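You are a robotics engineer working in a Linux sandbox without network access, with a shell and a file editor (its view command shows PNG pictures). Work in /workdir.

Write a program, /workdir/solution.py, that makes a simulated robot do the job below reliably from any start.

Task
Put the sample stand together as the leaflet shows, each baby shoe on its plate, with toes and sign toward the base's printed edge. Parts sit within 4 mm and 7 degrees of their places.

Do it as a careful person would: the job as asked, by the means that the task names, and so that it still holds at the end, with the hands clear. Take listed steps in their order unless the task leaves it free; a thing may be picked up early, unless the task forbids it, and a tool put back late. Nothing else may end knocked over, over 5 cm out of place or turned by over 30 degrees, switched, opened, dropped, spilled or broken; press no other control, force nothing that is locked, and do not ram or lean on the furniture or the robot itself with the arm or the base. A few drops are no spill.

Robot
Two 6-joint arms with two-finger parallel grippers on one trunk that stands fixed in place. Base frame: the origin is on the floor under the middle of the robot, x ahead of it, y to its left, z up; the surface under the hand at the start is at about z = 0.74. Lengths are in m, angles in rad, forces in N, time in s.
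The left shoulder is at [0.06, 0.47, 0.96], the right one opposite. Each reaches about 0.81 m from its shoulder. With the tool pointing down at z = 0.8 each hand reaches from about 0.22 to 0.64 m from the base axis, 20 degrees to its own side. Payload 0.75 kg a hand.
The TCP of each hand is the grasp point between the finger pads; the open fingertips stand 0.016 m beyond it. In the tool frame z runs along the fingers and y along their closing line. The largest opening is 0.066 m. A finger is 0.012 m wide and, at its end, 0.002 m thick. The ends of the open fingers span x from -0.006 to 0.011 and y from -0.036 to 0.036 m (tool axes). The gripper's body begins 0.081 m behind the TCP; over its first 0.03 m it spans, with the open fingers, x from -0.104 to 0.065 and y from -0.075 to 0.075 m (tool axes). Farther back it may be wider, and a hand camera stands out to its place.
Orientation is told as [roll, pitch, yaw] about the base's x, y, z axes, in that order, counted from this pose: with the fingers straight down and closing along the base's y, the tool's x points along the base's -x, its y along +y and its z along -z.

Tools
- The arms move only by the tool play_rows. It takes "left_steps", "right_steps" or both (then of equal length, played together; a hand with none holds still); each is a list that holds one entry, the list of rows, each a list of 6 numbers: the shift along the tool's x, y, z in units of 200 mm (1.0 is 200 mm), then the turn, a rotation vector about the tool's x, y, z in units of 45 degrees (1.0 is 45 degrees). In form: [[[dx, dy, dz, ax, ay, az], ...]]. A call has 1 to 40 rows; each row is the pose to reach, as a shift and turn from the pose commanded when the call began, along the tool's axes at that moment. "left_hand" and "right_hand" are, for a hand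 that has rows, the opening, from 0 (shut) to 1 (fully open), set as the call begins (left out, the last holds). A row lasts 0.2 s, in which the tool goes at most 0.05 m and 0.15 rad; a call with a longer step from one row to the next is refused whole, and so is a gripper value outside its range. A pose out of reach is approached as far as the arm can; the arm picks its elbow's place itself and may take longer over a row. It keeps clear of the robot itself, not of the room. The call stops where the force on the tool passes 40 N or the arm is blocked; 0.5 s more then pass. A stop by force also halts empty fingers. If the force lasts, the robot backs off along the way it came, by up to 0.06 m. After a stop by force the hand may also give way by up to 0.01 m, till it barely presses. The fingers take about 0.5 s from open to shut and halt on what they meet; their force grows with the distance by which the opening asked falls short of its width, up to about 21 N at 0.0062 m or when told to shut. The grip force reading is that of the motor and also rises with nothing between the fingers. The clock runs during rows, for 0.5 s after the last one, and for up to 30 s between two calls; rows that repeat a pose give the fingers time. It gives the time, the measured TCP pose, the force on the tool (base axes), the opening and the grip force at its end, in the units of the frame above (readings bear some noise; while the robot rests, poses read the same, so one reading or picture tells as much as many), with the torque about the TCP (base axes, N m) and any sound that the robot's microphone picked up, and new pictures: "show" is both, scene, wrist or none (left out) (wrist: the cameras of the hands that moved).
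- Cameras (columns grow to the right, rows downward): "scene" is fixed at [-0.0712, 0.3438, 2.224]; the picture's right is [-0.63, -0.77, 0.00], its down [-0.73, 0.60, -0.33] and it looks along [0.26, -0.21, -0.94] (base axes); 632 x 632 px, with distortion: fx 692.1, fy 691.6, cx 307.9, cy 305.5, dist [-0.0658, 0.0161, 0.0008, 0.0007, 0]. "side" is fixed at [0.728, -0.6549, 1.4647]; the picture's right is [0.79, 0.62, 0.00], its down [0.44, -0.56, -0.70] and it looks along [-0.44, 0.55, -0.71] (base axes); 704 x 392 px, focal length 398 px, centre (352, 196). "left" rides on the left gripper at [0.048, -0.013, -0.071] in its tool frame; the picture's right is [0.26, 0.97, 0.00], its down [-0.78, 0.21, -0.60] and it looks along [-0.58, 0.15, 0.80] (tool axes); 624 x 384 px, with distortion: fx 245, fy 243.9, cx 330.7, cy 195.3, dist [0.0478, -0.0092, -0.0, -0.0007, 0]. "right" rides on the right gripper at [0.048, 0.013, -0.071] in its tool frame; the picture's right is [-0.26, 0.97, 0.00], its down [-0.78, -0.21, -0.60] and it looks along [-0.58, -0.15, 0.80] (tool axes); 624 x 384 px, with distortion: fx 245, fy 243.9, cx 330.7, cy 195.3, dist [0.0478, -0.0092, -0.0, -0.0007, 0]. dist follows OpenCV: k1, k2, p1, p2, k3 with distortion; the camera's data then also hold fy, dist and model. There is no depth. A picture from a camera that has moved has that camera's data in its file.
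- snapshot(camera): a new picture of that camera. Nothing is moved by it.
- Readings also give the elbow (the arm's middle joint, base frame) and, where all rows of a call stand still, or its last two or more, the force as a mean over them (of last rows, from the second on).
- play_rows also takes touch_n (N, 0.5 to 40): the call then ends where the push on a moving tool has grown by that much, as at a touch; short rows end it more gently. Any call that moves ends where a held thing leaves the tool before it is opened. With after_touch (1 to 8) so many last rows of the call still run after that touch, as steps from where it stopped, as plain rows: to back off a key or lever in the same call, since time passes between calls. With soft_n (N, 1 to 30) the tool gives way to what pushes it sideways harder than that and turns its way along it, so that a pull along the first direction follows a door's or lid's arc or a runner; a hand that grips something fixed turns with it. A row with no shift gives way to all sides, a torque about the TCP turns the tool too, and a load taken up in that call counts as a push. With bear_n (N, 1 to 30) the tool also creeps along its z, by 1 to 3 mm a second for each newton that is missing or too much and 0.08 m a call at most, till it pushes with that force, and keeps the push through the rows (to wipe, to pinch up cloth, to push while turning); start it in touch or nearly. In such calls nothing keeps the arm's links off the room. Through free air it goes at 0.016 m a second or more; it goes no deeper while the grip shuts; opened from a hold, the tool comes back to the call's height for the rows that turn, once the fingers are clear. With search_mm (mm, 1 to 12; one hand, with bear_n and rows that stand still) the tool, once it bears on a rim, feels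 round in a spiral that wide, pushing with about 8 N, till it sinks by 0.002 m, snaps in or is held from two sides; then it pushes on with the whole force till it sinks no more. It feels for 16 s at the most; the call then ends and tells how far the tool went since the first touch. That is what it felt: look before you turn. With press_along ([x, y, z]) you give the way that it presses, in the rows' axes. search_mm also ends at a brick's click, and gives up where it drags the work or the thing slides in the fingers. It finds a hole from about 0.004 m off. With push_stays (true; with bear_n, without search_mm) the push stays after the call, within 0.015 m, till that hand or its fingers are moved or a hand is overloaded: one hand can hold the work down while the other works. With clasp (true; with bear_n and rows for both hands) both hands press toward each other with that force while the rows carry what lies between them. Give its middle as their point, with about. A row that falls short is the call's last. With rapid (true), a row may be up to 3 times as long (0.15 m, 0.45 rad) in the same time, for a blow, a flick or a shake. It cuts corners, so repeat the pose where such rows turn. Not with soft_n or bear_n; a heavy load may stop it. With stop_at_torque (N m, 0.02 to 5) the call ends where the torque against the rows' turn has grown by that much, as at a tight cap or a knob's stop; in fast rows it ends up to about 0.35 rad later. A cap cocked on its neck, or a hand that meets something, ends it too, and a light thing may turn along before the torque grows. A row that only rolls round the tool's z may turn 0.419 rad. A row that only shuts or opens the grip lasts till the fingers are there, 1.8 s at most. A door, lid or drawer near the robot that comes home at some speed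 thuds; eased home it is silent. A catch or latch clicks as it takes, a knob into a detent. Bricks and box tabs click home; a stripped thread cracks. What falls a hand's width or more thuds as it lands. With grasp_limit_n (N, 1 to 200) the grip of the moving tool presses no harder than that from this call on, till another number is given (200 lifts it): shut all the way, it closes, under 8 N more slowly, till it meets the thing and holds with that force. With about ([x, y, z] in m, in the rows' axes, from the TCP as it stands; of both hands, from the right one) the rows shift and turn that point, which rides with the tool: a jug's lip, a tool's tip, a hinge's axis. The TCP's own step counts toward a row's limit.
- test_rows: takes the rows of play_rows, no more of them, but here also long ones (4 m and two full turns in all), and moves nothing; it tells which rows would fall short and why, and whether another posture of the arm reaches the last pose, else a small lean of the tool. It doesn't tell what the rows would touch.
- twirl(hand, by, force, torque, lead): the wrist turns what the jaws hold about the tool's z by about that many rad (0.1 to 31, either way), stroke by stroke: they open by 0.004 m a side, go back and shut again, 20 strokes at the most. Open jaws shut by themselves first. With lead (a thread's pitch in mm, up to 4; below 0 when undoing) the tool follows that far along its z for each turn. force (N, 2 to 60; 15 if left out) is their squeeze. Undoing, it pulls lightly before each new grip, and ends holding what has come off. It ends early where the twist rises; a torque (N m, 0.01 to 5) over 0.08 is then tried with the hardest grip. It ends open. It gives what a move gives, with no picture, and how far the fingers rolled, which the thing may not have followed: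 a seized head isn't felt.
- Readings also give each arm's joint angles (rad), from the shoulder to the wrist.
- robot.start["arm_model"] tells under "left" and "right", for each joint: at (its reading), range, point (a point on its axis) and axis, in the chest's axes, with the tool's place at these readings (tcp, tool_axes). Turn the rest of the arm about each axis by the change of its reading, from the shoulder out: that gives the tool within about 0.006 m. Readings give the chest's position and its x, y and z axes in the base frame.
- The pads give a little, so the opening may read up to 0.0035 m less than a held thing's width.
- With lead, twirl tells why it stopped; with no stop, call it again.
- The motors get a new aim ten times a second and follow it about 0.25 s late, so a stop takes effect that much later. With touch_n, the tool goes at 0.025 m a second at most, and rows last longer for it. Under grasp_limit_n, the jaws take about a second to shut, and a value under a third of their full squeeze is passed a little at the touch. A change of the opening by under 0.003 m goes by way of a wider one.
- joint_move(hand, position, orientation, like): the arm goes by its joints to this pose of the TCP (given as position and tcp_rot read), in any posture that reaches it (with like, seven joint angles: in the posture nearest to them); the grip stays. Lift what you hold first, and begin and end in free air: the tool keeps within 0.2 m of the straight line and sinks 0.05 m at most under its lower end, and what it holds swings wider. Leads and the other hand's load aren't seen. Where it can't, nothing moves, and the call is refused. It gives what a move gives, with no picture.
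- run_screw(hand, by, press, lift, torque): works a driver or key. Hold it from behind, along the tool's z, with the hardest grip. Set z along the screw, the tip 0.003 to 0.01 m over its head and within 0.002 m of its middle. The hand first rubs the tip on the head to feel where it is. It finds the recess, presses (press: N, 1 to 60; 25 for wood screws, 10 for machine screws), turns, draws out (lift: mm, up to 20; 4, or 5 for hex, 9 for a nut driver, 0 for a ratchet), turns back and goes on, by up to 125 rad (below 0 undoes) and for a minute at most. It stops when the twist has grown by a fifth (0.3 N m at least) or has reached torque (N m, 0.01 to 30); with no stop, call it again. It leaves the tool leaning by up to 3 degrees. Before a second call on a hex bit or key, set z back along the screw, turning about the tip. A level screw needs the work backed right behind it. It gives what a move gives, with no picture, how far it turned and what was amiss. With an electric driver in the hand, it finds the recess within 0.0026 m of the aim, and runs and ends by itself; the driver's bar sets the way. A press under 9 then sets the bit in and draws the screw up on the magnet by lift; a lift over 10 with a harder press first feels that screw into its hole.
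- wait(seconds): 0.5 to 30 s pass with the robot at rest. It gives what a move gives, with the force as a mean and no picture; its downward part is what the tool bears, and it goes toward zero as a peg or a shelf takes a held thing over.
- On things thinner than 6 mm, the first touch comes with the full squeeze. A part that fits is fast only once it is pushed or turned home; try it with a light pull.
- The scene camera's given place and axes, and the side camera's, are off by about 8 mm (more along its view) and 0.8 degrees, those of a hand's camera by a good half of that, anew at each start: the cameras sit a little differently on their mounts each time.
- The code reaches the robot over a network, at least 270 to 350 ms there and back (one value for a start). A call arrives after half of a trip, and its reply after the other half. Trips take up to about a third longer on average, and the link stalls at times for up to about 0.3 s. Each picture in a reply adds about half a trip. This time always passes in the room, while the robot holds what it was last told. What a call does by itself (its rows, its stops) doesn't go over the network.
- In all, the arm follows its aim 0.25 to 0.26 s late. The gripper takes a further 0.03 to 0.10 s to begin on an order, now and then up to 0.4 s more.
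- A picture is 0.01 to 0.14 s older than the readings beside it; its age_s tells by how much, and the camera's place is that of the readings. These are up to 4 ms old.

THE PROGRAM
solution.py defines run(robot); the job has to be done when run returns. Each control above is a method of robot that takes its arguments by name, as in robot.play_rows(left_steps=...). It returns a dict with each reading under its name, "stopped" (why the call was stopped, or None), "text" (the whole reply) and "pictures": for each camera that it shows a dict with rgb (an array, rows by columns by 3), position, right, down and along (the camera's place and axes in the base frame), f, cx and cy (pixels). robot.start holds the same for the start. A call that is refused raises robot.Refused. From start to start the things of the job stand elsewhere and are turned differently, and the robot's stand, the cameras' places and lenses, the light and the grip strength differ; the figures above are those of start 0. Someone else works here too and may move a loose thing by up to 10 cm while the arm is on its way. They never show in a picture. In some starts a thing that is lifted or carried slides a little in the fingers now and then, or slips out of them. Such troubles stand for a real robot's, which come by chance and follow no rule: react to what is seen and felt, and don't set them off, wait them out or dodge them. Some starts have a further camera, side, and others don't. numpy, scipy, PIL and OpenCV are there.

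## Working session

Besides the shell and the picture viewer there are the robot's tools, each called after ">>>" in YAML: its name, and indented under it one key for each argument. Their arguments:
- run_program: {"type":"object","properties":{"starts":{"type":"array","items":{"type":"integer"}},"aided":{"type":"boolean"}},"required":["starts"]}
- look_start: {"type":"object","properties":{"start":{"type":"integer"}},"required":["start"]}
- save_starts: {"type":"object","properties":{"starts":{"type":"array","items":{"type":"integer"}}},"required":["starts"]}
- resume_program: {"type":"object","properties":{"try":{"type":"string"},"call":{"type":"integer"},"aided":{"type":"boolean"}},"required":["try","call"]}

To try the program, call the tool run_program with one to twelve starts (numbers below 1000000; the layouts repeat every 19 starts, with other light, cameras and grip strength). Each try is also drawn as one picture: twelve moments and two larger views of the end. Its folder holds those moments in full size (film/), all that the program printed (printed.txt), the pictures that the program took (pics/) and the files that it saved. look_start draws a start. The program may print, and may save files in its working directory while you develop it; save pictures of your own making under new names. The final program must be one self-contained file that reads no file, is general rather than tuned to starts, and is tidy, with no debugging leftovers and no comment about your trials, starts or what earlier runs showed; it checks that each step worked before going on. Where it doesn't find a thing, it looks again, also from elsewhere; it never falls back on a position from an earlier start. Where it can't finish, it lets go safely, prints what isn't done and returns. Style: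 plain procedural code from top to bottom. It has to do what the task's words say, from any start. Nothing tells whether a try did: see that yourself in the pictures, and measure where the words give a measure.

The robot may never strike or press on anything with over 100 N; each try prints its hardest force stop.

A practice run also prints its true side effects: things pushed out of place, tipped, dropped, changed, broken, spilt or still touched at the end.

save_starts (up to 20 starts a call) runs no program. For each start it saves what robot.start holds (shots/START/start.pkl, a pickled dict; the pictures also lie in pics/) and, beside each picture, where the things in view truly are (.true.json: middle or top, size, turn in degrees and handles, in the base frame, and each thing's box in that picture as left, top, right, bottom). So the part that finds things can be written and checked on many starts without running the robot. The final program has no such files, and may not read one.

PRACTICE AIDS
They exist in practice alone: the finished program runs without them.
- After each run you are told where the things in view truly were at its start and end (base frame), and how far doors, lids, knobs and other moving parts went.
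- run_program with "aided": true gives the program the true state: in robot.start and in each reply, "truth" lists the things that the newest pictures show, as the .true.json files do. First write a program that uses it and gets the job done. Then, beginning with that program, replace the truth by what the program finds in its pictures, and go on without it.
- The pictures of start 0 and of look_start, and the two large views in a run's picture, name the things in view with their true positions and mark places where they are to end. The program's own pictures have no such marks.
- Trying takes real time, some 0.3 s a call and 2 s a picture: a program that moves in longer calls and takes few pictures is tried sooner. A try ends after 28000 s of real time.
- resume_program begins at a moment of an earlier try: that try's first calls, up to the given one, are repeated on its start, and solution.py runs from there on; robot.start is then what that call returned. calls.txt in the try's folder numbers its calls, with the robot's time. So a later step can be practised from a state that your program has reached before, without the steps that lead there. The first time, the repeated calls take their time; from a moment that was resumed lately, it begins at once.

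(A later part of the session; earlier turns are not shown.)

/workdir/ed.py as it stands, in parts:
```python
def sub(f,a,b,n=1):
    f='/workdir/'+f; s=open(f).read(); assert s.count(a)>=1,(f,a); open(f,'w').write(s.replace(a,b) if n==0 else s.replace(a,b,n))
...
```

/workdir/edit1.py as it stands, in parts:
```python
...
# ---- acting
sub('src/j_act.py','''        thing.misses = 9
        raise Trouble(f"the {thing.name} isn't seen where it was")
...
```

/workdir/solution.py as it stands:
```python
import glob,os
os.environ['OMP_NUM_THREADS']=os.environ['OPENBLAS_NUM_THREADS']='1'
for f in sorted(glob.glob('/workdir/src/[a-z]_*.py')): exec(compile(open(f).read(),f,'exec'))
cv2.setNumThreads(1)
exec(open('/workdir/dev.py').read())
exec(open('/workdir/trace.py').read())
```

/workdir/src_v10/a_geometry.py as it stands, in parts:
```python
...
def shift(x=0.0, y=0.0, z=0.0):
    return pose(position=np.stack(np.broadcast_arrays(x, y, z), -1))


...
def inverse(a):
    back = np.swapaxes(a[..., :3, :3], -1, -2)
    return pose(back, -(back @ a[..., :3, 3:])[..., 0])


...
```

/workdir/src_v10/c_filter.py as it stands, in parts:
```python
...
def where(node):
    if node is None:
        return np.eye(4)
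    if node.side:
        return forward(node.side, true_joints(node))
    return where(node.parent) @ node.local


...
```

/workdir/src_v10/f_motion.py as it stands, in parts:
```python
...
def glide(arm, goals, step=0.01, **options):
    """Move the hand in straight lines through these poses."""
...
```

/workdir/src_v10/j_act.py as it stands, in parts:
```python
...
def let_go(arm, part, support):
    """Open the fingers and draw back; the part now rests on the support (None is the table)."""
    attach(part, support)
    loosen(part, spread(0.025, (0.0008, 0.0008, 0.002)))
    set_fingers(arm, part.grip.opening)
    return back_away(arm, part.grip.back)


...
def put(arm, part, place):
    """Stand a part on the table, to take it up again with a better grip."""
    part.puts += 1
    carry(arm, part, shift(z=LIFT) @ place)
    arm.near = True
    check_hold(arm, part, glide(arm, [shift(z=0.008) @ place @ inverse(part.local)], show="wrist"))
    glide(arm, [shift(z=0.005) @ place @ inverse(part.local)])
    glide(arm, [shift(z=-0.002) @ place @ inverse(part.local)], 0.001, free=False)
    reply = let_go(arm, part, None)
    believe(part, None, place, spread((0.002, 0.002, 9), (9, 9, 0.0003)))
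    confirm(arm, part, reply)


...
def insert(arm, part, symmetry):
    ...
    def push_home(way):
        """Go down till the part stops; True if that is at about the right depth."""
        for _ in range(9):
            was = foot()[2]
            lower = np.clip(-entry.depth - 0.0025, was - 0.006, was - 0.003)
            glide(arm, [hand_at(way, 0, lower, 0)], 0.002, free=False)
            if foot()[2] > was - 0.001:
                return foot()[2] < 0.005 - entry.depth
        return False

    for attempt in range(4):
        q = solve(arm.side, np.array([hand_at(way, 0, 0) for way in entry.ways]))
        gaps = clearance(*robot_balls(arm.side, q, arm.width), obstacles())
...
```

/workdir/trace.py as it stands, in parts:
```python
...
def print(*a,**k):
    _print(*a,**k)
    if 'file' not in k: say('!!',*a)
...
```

```bash
cd /workdir && cat > edit3.py <<'EOF'
from ed import *
sub('src/j_act.py','''    glide(arm, [shift(z=-0.002) @ place @ inverse(part.local)], 0.001, free=False)
    reply = let_go(arm, part, None)
''','''    for _ in range(8):
        glide(arm, [shift(z=-0.002) @ place @ inverse(part.local)], 0.001, free=False)
        if where(part)[2, 3] > place[2, 3] - 0.001:
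            break
        # Nothing has held the hand up, so the part is higher than it seemed.
        part.local = inverse(where(arm)) @ shift(z=0.003) @ where(part)
    reply = let_go(arm, part, None)
''')
sub('src/j_act.py','''            if foot()[2] > was - 0.001:
                return foot()[2] < 0.005 - entry.depth
        return False
''','''            if foot()[2] > was - 0.001:
                return foot()[2] < 0.005 - entry.depth
            if part.kind == "sign" and foot()[2] < -0.004 - entry.depth:
                break
        return False
''')
EOF
python3 edit3.py && cat src/i_plan.py | sed -n 1,320p
```

```text
# ---------------------------------------------------------------- what goes where

PLATE_POSTS = {"low plate": "short post", "middle plate": "medium post", "high plate": "long post"}
SHOE_PLATES = {"yellow shoe": "low plate", "pink shoe": "middle plate", "blue shoe": "high plate"}
STEPS = [list(POST_LENGTH), ["sign post"], list(PLATE_POSTS), list(SHOE_PLATES), ["sign"]]


def seat_of(name):
    """The thing that a part is placed against when the stand is done, and the part's pose in it."""
    base, to_print = WORLD.things["base"], turn(Z, np.pi)
    if name in HOLES:
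        return base, shift(*HOLES[name], HOLE_FLOOR)
    if name in PLATE_POSTS:
        post = PLATE_POSTS[name]
        return base, shift(*HOLES[post], HOLE_FLOOR + POST_LENGTH[post] - SOCKET_DEPTH) @ to_print
    if name == "sign":
        post = WORLD.things["sign post"]
        return post, shift(z=SLOT_FLOOR) @ (np.eye(4) if relative(post, base)[0, 0] > 0 else to_print)
    return WORLD.things[SHOE_PLATES[name]], shift(y=0.0007, z=PLATE_TOP)


def symmetries(kind):
    if kind in POST_LENGTH:
        spins = turn(Z, np.arange(4) * np.pi / 2)
        return np.vstack([spins, spins @ shift(z=POST_LENGTH[kind]) @ turn(X, np.pi)])
    return turn(Z, np.arange(2 if kind == "sign post" else 1) * np.pi)


def goals_of(name):
    host, seat = seat_of(name)
    return where(host) @ seat @ symmetries(WORLD.things[name].kind)


# ---------------------------------------------------------------- grips

PINCH = np.array([0.003, 0, 0.008])
PITCHES = np.radians([*range(-70, 71, 10), *range(90, 271, 20)])
SLANT_PITCHES = np.radians([-30, -10, 10, 25, 40, 45, 50, 55, 60, 65, 70])
LIFT, HOVER = 0.04, 0.05
MOST_TROUBLES, HARD_SEAT = 12, 2.5


def slants(swings, rolls):
    return [(a * s, b * r) for a in swings for b in rolls for s in {1, -1 if a else 1} for r in {1, -1 if b else 1}]


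def grip_spots(kind):
    """The opening to come with, and rows of point, heading, width, cost and slants (swing and roll, degrees)."""
    across, square, any_way = np.pi / 2, [(0, 0)], slants((0, 15, 30, 45), (0,))
    if kind in POST_LENGTH:
        return 0.036, [((0, 0, POST_LENGTH[kind] - down), heading, POST, cost, ways) for heading in (0, across)
                       for down, cost, ways in ((0.016, 0, square), (0.005, 1.0, any_way))]
    if kind == "sign post":
        return 0.036, [((0, 0, z), heading, POST, cost, ways) for heading in (0, across)
                       for z, cost, ways in ((0.1, 0, square), (0.135, 0.15, any_way), (0.168, 0.5, square))]
    if kind == "plate":
        return OPENING, [((0, -0.012, 0.0165), across, 0.051, 0, slants((0, 10), (0, 8))),
                         ((0, -0.026, 0.0165), across, 0.05, 0.3, slants((0, 15), (0, 8))),
                         ((0, -0.046, 0.0185), across, 0.05, 1.0, slants((0, 15, 30), (0, 11))),
                         ((0, 0.038, 0.0165), across, 0.061, 7, square),
                         ((0, 0, 0.003), across, 0.028, 0, [(0, 180), (90, 180)])]
    if kind == "sign":
        mild, steep = slants((0, 8, 16), (0, 7, 14)), slants((12, 24), (12, 22))
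        rows = [(x, (x / 0.06) ** 2, mild if abs(x) > 0.03 else square)
                for x in (-0.062, -0.04, -0.02, 0, 0.02, 0.04, 0.062)] + [(-0.06, 4, steep), (0.06, 4, steep)]
        return 0.046, [((x, 0, 0.052), 0, 0.005, cost, ways) for x, cost, ways in rows]
    return OPENING, [((0, -0.026, 0.032), across, 0.044, 0, slants((0, 15), (0, 12))),
                     ((0, -0.04, 0.032), across, 0.043, 0.3, slants((0, 25), (0, 12))),
                     ((0, 0.032, 0.017), across, 0.054, 1.5, square),
                     ((0, 0.036, 0.021), across, 0.04, 0, slants((0,), (90,)))]


def hand_gaps(shape, hands, width):
    """For hand poses in a shape's frame: the gap from each of the hand's balls to the shape."""
    balls = hand_balls(width)
    centres = apply(hands, balls[:, :3])
    return np.min([(centres @ p[:, :3].T + p[:, 3]).max(-1) for p in shape.planes], 0) - balls[:, 3]


def backed_off(hands, distance):
    return hands @ shift(z=-distance)


def stand_off(shape, hands, opening):
    """How far back along its fingers a hand is well clear of the shape."""
    distances = np.arange(0.04, 0.131, 0.015)
    clear = np.array([hand_gaps(shape, backed_off(hands, d), opening).min(-1) > 0.016 for d in distances])
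    return np.where(clear.any(0), distances[clear.argmax(0)], np.inf)


def make_grips(kind):
    """Poses of the hand in a part's frame: to come at, and once it holds.

    A slanted grip only serves to bring an awkward part to a better spot, except on the sign,
    which the fingers turn square.
    """
    shape, (opening, spots), rows = SHAPES[kind], grip_spots(kind), []
    for point, heading, width, cost, ways in spots:
        for (swing, roll), flip in [(way, flip) for way in np.radians(ways) for flip in (0, np.pi)]:
            slanted = bool(swing or roll)
            pitches = SLANT_PITCHES if slanted else PITCHES
            spot, lean = shift(*point) @ turn(Z, heading + flip), turn(Y, -pitches) @ TOOL_DOWN @ shift(*-PINCH)
            hands = spot @ turn(Z, swing) @ turn(X, roll) @ lean
            held, rough = (spot @ lean, False) if kind == "sign" else (hands, slanted)
            shut = hand_gaps(shape, held, width + 0.008 * rough)
            fits = (shut.min(-1) > -0.0025) & (shut[:, -len(BODY_BALLS):].min(-1) > 0.004)
            room = hand_gaps(shape, backed_off(hands, np.arange(0, 0.061, 0.01)[:, None]), opening).min((0, 2))
            fits &= room > (0.004 if kind == "sign" else 0.001)
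            backs = stand_off(shape, hands, opening)
            # The camera has to see a post's foot, so there the hand should lean to the camera's side.
            blind = np.minimum(pitches - 0.35, 0) / 0.6 if "post" in kind else np.minimum(pitches, 0) / 1.5
            costs = cost + np.minimum(blind**2, 3) + 0.3 * np.minimum(np.abs(pitches - 0.3), 1.5) ** 2
            costs += 2 * np.maximum(1 - room / (0.007 if kind == "sign" else 0.004), 0)
            slant = slanted + min(2 * abs(swing) + 5 * abs(roll), 5)
            rows += [(hands[k], held[k], width, costs[k], slant, rough, backs[k])
                     for k in np.flatnonzero(fits & (backs < 1))]
    if "post" in kind:
        # A post that has fallen is taken with the very tips of the fingers.
        rows += [(backed_off(hand, 0.006), backed_off(held, 0.006), width, cost, 1, rough, back)
                 for hand, held, width, cost, slant, rough, back in rows if not slant and abs(hand[2, 2]) < 0.8]
    if kind in POST_LENGTH:
        over = symmetries(kind)[-1]
        rows += [(over @ hand, over @ held, *rest) for hand, held, *rest in rows]
    hand, held, width, cost, slant, rough, back = map(np.array, zip(*rows))
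    return Bag(hand=hand, held=held, width=width, cost=cost, slant=slant, rough=rough, back=back,
               index=np.arange(len(rows)), opening=opening)


def some_grips(grips, chosen):
    return Bag(**{key: value if key == "opening" else value[chosen] for key, value in vars(grips).items()})


# ---------------------------------------------------------------- planning carries


def grip_costs(arm, places, grips, blocks, lift=LIFT, least=0.003, coming=False, fine=False):
    """For each place of a part and each grip: how awkward it is for the arm to come, hold and lift.

    For fine work the elbow should be well bent: a stretched arm moves in jerks.
    """
    hands = places[:, None] @ (grips.hand if coming else grips.held)
    cost = np.full(hands.shape[:2], np.inf)
    near = joint_room(solve(arm.side, hands)) > 0.012
    hands, back = hands[near], np.broadcast_to(grips.back, near.shape)[near]
    q = solve(arm.side, np.array([hands, backed_off(hands, back / 2), backed_off(hands, back), shift(z=lift) @ hands]))
    room = np.where(np.abs(q - q[0]).max((0, 2), initial=0) < 1, joint_room(q).min(0), -1)
    gaps = np.where(room > 0, 0.06, -1)
    if blocks and (room > 0).any():
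        gaps[room > 0] = clearance(*robot_balls(arm.side, q[:, room > 0], grips.opening), blocks).min(0)
    awkward = 2 * np.maximum(1 - room / 0.33, 0) ** 2 + 2 * np.maximum(1 - gaps / 0.016, 0) ** 2
    awkward += 3 * fine * np.maximum(1 - bend_of(q[0]) / 0.6, 0) ** 2
    cost[near] = np.where(gaps > least, awkward, np.inf)
    return cost


def table_places(part, blocks):
    """Free poses for a part, upright, among the spots where things stood at first."""
    dice, count = np.random.default_rng(part.troubles), 2500
    hull = ConvexHull(WORLD.table_spots).equations
    spots = dice.uniform(WORLD.table_spots.min(0), WORLD.table_spots.max(0), (count, 2))
    places, balls = shift(*spots.T, TABLE) @ turn(Z, dice.uniform(-np.pi, np.pi, count)), skin(part.shape)
    free = clearance(apply(places, balls[:, :3]), balls[:, 3], blocks, table=False) > 0.018
    free &= (spots @ hull[:, :2].T + hull[:, 2]).max(1) < 0.01
    far = np.linalg.norm(spots - (0.3, 0.45 if middle(part)[1] > 0.2 else 0.0), axis=1) + dice.uniform(0, 0.3, count)
    return places[free][np.argsort(far[free])[:140]]


def air_places(part):
    dice, count = np.random.default_rng(part.troubles), 600
    spots = dice.uniform((0.3, -0.15, 0.93), (0.48, 0.1, 1.08), (count, 3))
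    tilts = Rotation.from_rotvec(dice.normal(0, 1, (count, 3)) * dice.choice([0.25, 1.2], (count, 1))).as_matrix()
    return pose(tilts, spots) @ turn(Z, dice.uniform(-np.pi, np.pi, count))


def sharing_costs(grips, air):
    """For a hand's grip and the other hand's: how awkward it is to pass the part from one to the other."""
    fingers = [(3, side * (grips.opening * 500 + y), z, r) for side in (-1, 1)
               for y, z, r in ((2, 10, 7), (6, -4, 11), (12, -25, 17), (18, -60, 27))]
    balls = np.vstack([np.array(fingers) / 1000, BODY_BALLS])
    centres = apply(grips.held, balls[:, :3])
    gaps = np.array([ball_gaps(c, balls[:, 3], centres, balls[:, 3]) for c in centres])
    both = np.full(gaps.shape, np.inf)
    for left, right in zip(*air):
        both = np.minimum(both, left[:, None] + right)
    costs = 4 + 3 * np.maximum(1 - gaps / 0.025, 0) + grips.cost / 2
    return np.where((gaps > 0.008) & (grips.slant == 0), costs, np.inf) + np.array([both, both.T])


def passing_place(part, giver, grips, aloft, blocks):
    """The best of these poses in the air for passing a part from the first grip to the second."""
    costs = sum(grip_costs(arm, aloft, some_grips(grips, [k]), blocks, 0, 0.025)[:, 0]
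                for k, arm in enumerate((giver, other_arm(giver))))
    balls = skin(part.shape)
    costs[clearance(apply(aloft, balls[:, :3]), balls[:, 3], blocks) < 0.035] = np.inf
    return aloft[np.argmin(costs - aloft[:, 2, 2] / 2 + 3 * aloft[:, 2, 3])] if costs.min() < np.inf else None


def failure_costs(part, what, grips):
    """For each arm and grip: the added cost of having failed at this step with a like grip."""
    costs = np.zeros((2, len(grips.cost)))
    for failed, side, hand in part.failures:
        costs[SIDES.index(side)] += 2 * (failed == what) * (np.abs(grips.hand - hand).max((1, 2)) < 0.2)
    return costs


def next_step(part, goals, least=0.003):
    """The first step of the cheapest way to bring a part to one of these poses.

    The step is "pick" (with grip), or with the part in hand "seat" (at the goal with this
    index), "put" (at a place on the table) or "pass" (at a place, to the other hand's grip).
    It is None if there is no way, even with less clearance than least.
    """
    grips, blocks, arms = WORLD.grips[part.kind], obstacles(part), list(WORLD.arms.values())
    holder = holder_of(part)
    if holder:
        grips = some_grips(grips, np.r_[part.grip.index, np.flatnonzero(grips.slant == 0)])
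        grips.held[0] = inverse(part.local)
        start = np.full((2, len(grips.cost)), np.inf)
        start[SIDES.index(holder.side), 0] = 0
    else:
        start = np.array([grip_costs(arm, where(part)[None], grips, blocks, LIFT, least, coming=True)[0]
                          for arm in arms])
        start += grips.cost + grips.slant + failure_costs(part, "pick", grips)
        chosen = np.union1d(np.flatnonzero(grips.slant == 0), np.argsort(start)[:, :25])
        grips, start = some_grips(grips, chosen), start[:, chosen]
    seat = np.array([grip_costs(arm, goals, grips, blocks, HOVER, least, fine=True) for arm in arms])
    seat += np.where(grips.rough, np.inf, grips.cost) + failure_costs(part, "seat", grips)[:, None]
    options = [seat.min(1)]
    if (start + options[0]).min() > (5 if holder else 3.5) and start.min() < np.inf:
        places, aloft = table_places(part, blocks) if part.kind != "sign" else goals[:0], air_places(part)
        put = np.array([grip_costs(arm, places, grips, blocks, LIFT, least) for arm in arms]) + grips.cost / 2
        shared = sharing_costs(grips, [grip_costs(arm, aloft, grips, None, 0) for arm in arms])
        for _ in range(3):
            rest = np.min(options, 0)
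            onward = (put + (rest + grips.slant)[:, None]).min((0, 2), initial=np.inf)
            by_table = put + onward[:, None] + 2 + (part.kind == "sign post") + part.puts
            by_hand = shared + rest[::-1, None]
            options = [options[0], by_table.min(1, initial=np.inf), by_hand.min(2)]
    total = start + np.array(options)
    way, side, index = np.unravel_index(total.argmin(), total.shape)
    step = Bag(what=("seat", "put", "pass")[way] if holder else "pick", arm=arms[side], cost=total.min())
    if step.cost == np.inf:
        step.what = None
    elif step.what == "pick":
        step.grip = some_grips(grips, index)
    elif step.what == "seat":
        step.index = seat[side, :, 0].argmin()
    elif step.what == "put":
        step.place = places[by_table[side, :, 0].argmin()]
    else:
        for taken in np.argsort(by_hand[side, 0])[:12]:
            step.grip = some_grips(grips, taken)
            step.place = passing_place(part, holder, some_grips(grips, [0, taken]), aloft, blocks)
            if step.place is not None and by_hand[side, 0, taken] < np.inf:
                return step
        step.what = None
    if step.what is None and least > (-0.004 if holder else 0):
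        return next_step(part, goals, least - 0.004)
    return step


def way_down(part):
    """The step that puts a held part on the table, wherever that is easiest."""
    arm, blocks = holder_of(part), obstacles(part)
    places = table_places(part, blocks)
    grip = Bag(held=inverse(part.local)[None], back=part.grip.back, opening=part.grip.opening)
    costs = grip_costs(arm, places, grip, blocks, least=-0.005)
    return Bag(what="put" if costs.min() < np.inf else None, arm=arm, place=places[costs.argmin()])


def worst_seat(move):
    """How awkward the worst seat of a plate or a shoe would be, were the base moved like this."""
    posts, worst = [(SHAPES[name].boxes, move @ goals_of(name)[0]) for name in HOLES], 0
    for shoe, plate in SHOE_PLATES.items():
        seats = move @ goals_of(plate)
        for kind, places in (("plate", seats), (shoe, seats @ seat_of(shoe)[1])):
            grips = some_grips(WORLD.grips[kind], WORLD.grips[kind].slant == 0)
            costs = [grip_costs(arm, places, grips, posts, HOVER, 0, fine=True) + grips.cost
                     for arm in WORLD.arms.values()]
            worst = max(worst, np.min(costs))
    return worst


def base_move(arm, post):
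    """A short, clear shift of the base that brings all seats within reach; None if none is needed or helps."""
    base, best = WORLD.things["base"], (worst_seat(UPRIGHT) - 1, None)
    if best[0] < HARD_SEAT:
        return None
    blocks = obstacles(post, base, *riders_of(base))
    rim = apply(where(base), base.shape.edges[:, :3] - 0.01 * Z)
    for length, heading in product((0.02, 0.03, 0.04), np.radians(range(90, 271, 20))):
        move = shift(length * np.cos(heading), length * np.sin(heading))
        hand = robot_balls(arm.side, solve(arm.side, move @ where(arm)), OPENING)
        if min(clearance(apply(move, rim), 0, blocks, table=False), clearance(*hand, blocks) - 0.012) > 0.008:
            best = min(best, (worst_seat(move) + 30 * length, move), key=lambda choice: choice[0])
    return best[1]


def easiest(names):
    """Of the parts that a step leaves free in their order, the one to do next, and its first step.

    One that has fallen on the base goes first, before others are set in over it.
    """
    things, best = WORLD.things, (np.inf, None)
    spots = {name: relative(things[name], things["base"])[:3, 3] * (1, 1, 0) for name in names}
    on_base = {name: box_gaps(spot, SHAPES["base"].boxes) < 0.01 for name, spot in spots.items()}
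    for rank, name in enumerate(sorted(names, key=lambda name: not on_base[name])):
        role = names[0] if name in PLATE_POSTS else name
        if things[name].known and things[name].troubles < MOST_TROUBLES and best[0] > 1.5:
            step = next_step(things[name], goals_of(role))
            worth = step.cost + 0.7 * rank * (name in SHOE_PLATES) + 0.5 * things[name].troubles - 20 * on_base[name]
            if step.what and worth < best[0]:
                best = worth, name, role, step
    if not best[1]:
        raise Defeat("no way is left to place: " + ", ".join(names))
    _, name, role, step = best
    # The plates are all alike: whichever is easiest goes on the lowest free post.
    things[name], things[role] = things[role], things[name]
    things[name].name, things[role].name = name, role
    return things[role], step
```

```bash
cd /workdir && for d in runs/02[0-9]_* runs/03*_*; do [ -f $d/trace.txt ] && awk -v d=$d '/^#[0-9]+ (pick|put|set_in|pass_over)/{last=$0; if($2=="pick") n++} /FORCED/{f=1} /held thing left|no longer in/{ if(!f) print d, "lift", n, substr(last,1,50); f=0}' $d/trace.txt; done; ls -d runs/02[0-9]_* runs/03*_* | wc -l; grep -l "held thing left\|no longer in" runs/028*/printed.txt
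```

```text
runs/021_start15 lift 5 #162 pick left hand low plate grip (0,-12,16)p-10s
runs/021_start17 lift 5 #167 pick left hand low plate grip (0,-12,16)p0s0.
runs/022_start19 lift 6 #197 pick left hand low plate grip (0,-12,16)p0s0.
runs/022_start20 lift 6 #208 set_in left hand low plate 0
runs/022_start23 lift 8 #224 pick left hand low plate grip (0,-12,16)p40s0
runs/023_start19 lift 14 #386 set_in left hand pink shoe 0
runs/023_start27 lift 10 #241 set_in left hand middle plate 0
runs/026_start52 lift 8 #248 pick left hand middle plate grip (0,38,16)p20
runs/027_start103 lift 6 #192 pick left hand low plate grip (0,-12,16)p0s0.
runs/031_start404 lift 9 #293 put right hand yellow shoe [ 338.4 -113.1  74
runs/031_start411 lift 6 #233 set_in left hand middle plate 0
runs/032_start405 lift 6 #212 pick left hand middle plate grip (0,-12,16)p-
100
```

```bash
cd /workdir && cat build.py && rm -rf src_v11 && cp -r src src_v11 && python3 build.py && python3 -c "import ast;ast.parse(open('solution.py').read())" && wc -l solution.py && awk 'length>120' solution.py | wc -l; python3 -m pyflakes solution.py 2>&1 | head; grep -n "open(\|truth\|pickle\|import " solution.py; head -40 solution.py; md5sum solution.py; cat sm.py
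```

```text
import glob
parts=[open(f).read().strip('\n') for f in sorted(glob.glob('/workdir/src/[a-z]_*.py'))]
open('/workdir/solution.py','w').write('\n\n\n'.join(parts)+'\n')
2567 solution.py
0
python3.13: No module named pyflakes
8:from itertools import product
10:import cv2
11:import numpy as np
12:from scipy.interpolate import CubicSpline
13:from scipy.optimize import linear_sum_assignment
14:from scipy.sparse.csgraph import dijkstra
15:from scipy.spatial import ConvexHull
16:from scipy.spatial.transform import Rotation
"""Put the sample stand together: posts, sign post, plates, baby shoes and sign.

One Kalman filter holds the errors of the arms and the cameras and the pose of every
thing. Things are found by their colour and measured by fitting their outlines to the
pictures. Each part is picked, passed on if one hand can't do it all, lined up under the
hand's camera, set in gently and checked.
"""
from itertools import product

import cv2
import numpy as np
from scipy.interpolate import CubicSpline
from scipy.optimize import linear_sum_assignment
from scipy.sparse.csgraph import dijkstra
from scipy.spatial import ConvexHull
from scipy.spatial.transform import Rotation

TABLE = 0.74
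SIDES = ("left", "right")
X, Y, Z = np.eye(3)
RANDOM = np.random.default_rng(1)


class Bag:
    """A record of named values."""

    def __init__(self, **values):
        vars(self).update(values)


# ---------------------------------------------------------------- poses


def pose(rotation=np.eye(3), position=(0, 0, 0)):
    rotation, position = np.asarray(rotation), np.asarray(position)
    out = np.zeros(np.broadcast_shapes(rotation.shape[:-2], position.shape[:-1]) + (4, 4))
    out[..., :3, :3], out[..., :3, 3], out[..., 3, 3] = rotation, position, 1
    return out


eb666795527b86e38c35902fdab80410  solution.py
"""summary of runs: python3 sm.py RUN [starts]"""
import pickle,sys,glob,re,numpy as np
np.set_printoptions(precision=0,suppress=True,linewidth=170)
NOM={'short post':[(-100,-25,32.5)],'medium post':[(0,-25,47.5)],'long post':[(100,-25,62.5)],'sign post':[(0,82,96)],'shoe plate':[(-100,-25,58.5),(0,-25,88.5),(100,-25,118.5)],
 'yellow baby shoe':[(-100,-20.5,98.5)],'pink baby shoe':[(0,-20.5,128.5)],'light blue baby shoe':[(100,-20.5,158.5)],'purple sign':[(0,82,210)]}
for run in sorted(glob.glob(f'/workdir/runs/{int(sys.argv[1]):03d}_*'),key=lambda r:int(r.split('start')[-1])):
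    s=run.split('start')[-1]
    if sys.argv[2:] and s not in sys.argv[2:]: continue
    L=open(run+'/trace.txt').read().split('\n'); print('=====',s,L[-2]); last=''
    for l in L:
        m=re.match(r' *#(\d+)',l); last=m.group(1) if m else last
        if 'FOUND' in l:
            bad=[p for p in l.split('FOUND')[1].split(';') if 'MISSING' in p or (re.search(r'(\d+)/(-?\d+)',p) and 'leaflet' not in p and (int(re.search(r'(\d+)/(-?\d+)',p)[1])>14 or abs(int(re.search(r'(\d+)/(-?\d+)',p)[2]))>6))]
            print(l.split('FOUND')[0],'found',';'.join(bad))
        elif l.startswith('!!') or '   found' in l or l.startswith('  File') or 'Error' in l: print(last,l[:150])
        elif re.search(r'^#\d+ (put|pass_over)',l): print(l[:70])
        elif 'MOVED' in l and max(abs(float(x)) for x in re.search(r'MOVED\[(.*?)\]',l)[1].split())>4.5: print(re.sub(r'\s+',' ',l)[:130])
    att={}
    cur=None
    for l in L:
        m=re.match(r'#\d+ set_in \w+ hand (.*) \d',l)
        if m: cur=m[1]
        if ' at [' in l and cur and 'shoe' not in cur:
            v=[float(x) for x in re.search(r'at \[(.*?)\]',l)[1].split()]; att.setdefault(cur,[]).append(np.hypot(v[0],v[1])>4)
    print('  rounds',{k:int(sum(v)) for k,v in att.items() if sum(v)>=5})
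    try: start,log=pickle.load(open(run+'/log.pkl','rb'))
    except Exception: continue
    T={}
    for n,a,r in log:
        for name in {t['name'] for t in r.get('truth',[])}: T[name]=[t for t in r['truth'] if t['name']==name]
    if 'stand base' not in T: continue
    B=T['stand base'][0]; y=np.radians(B['yaw']); R=np.array([[np.cos(y),np.sin(y),0],[-np.sin(y),np.cos(y),0],[0,0,1]]); o=''
    for name in NOM:
        for t in T.get(name,[]):
            p=R@(np.array(t['centre'])-B['centre'])*1e3+(0,0,12); d=min((p-n for n in NOM[name]),key=np.linalg.norm)
            m=90 if 'post' in name else 360; dy=(t['yaw']-B['yaw']+(0 if 'sign' in name else 180)+m/2)%m-m/2
            if np.linalg.norm(d)>2.2 or abs(dy)>3 or t['tilt']>1 or 'baby' in name or 'purple' in name: o+=f" {name[:6]} ({d[0]:.0f},{d[1]:.0f},{d[2]:.0f})y{dy:.0f}t{t['tilt']};"
    print('  end:',o)
```

```bash
cd /workdir && cat > lint.py <<'EOF'
import ast,builtins,symtable,collections
s=open('solution.py').read(); t=ast.parse(s); top=symtable.symtable(s,'s','exec')
defined={x.get_name() for x in top.get_symbols() if x.is_assigned() or x.is_imported() or x.is_namespace()}
def walk(tb):
    for x in tb.get_symbols():
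        if x.is_global() and x.is_referenced() and x.get_name() not in defined and not hasattr(builtins,x.get_name()): print('undefined',tb.get_name(),x.get_name())
        if tb.get_type()=='function' and x.is_local() and not x.is_referenced() and x.get_name()!='_' and not any(x.get_name() in c.get_identifiers() for c in tb.get_children()) and x.get_name()[0]!='.': print('unused local',tb.get_name(),x.get_name())
    for c in tb.get_children(): walk(c)
walk(top)
used=collections.Counter(n.id for n in ast.walk(t) if isinstance(n,ast.Name) and isinstance(n.ctx,ast.Load))
print('unused',[d for d in defined if not used[d]])
print('twice',[k for k,v in collections.Counter(n.name for n in t.body if isinstance(n,(ast.FunctionDef,ast.ClassDef))).items() if v>1])
EOF
python3 lint.py
```

```text
unused local straight twist
unused local box z
unused local slab levels
unused local make_shape sharp
unused local shoe_shape points
unused local shoe_shape x
unused local enter_fingers camera_in_hand
unused local enter_fingers width
unused local enter_fingers rays
unused local enter_fingers grow
unused local arm_balls frames
unused local arm_balls shoulder
unused local arm_balls elbow
unused local arm_balls wrist
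unused local arm_balls tcp
unused local first_hit rays
unused local blockers_of left_out
unused local colour_evidence colour
unused local likely_places evidence
unused local likely_places local
unused local locate area
unused local locate evidence
unused local track_afresh sigmas
unused local locate_leaflet like
unused local locate_leaflet points
unused local locate_leaflet weight
unused local lag_scale frames
unused local play last
unused local load_of arm
unused local plan_travel inward
unused local plan_travel mean
unused local choose_viewpoint subjects
unused local novelty sight
unused local judge balls
unused local table_points step
unused local riders_of thing
unused local slants rolls
unused local grip_spots any_way
unused local grip_spots mild
unused local hand_gaps centres
unused local stand_off shape
unused local stand_off hands
unused local stand_off opening
unused local make_grips costs
unused local make_grips over
unused local some_grips chosen
unused local worst_seat posts
unused local worst_seat places
unused local worst_seat grips
unused ['run', 'doubt']
twice []
```

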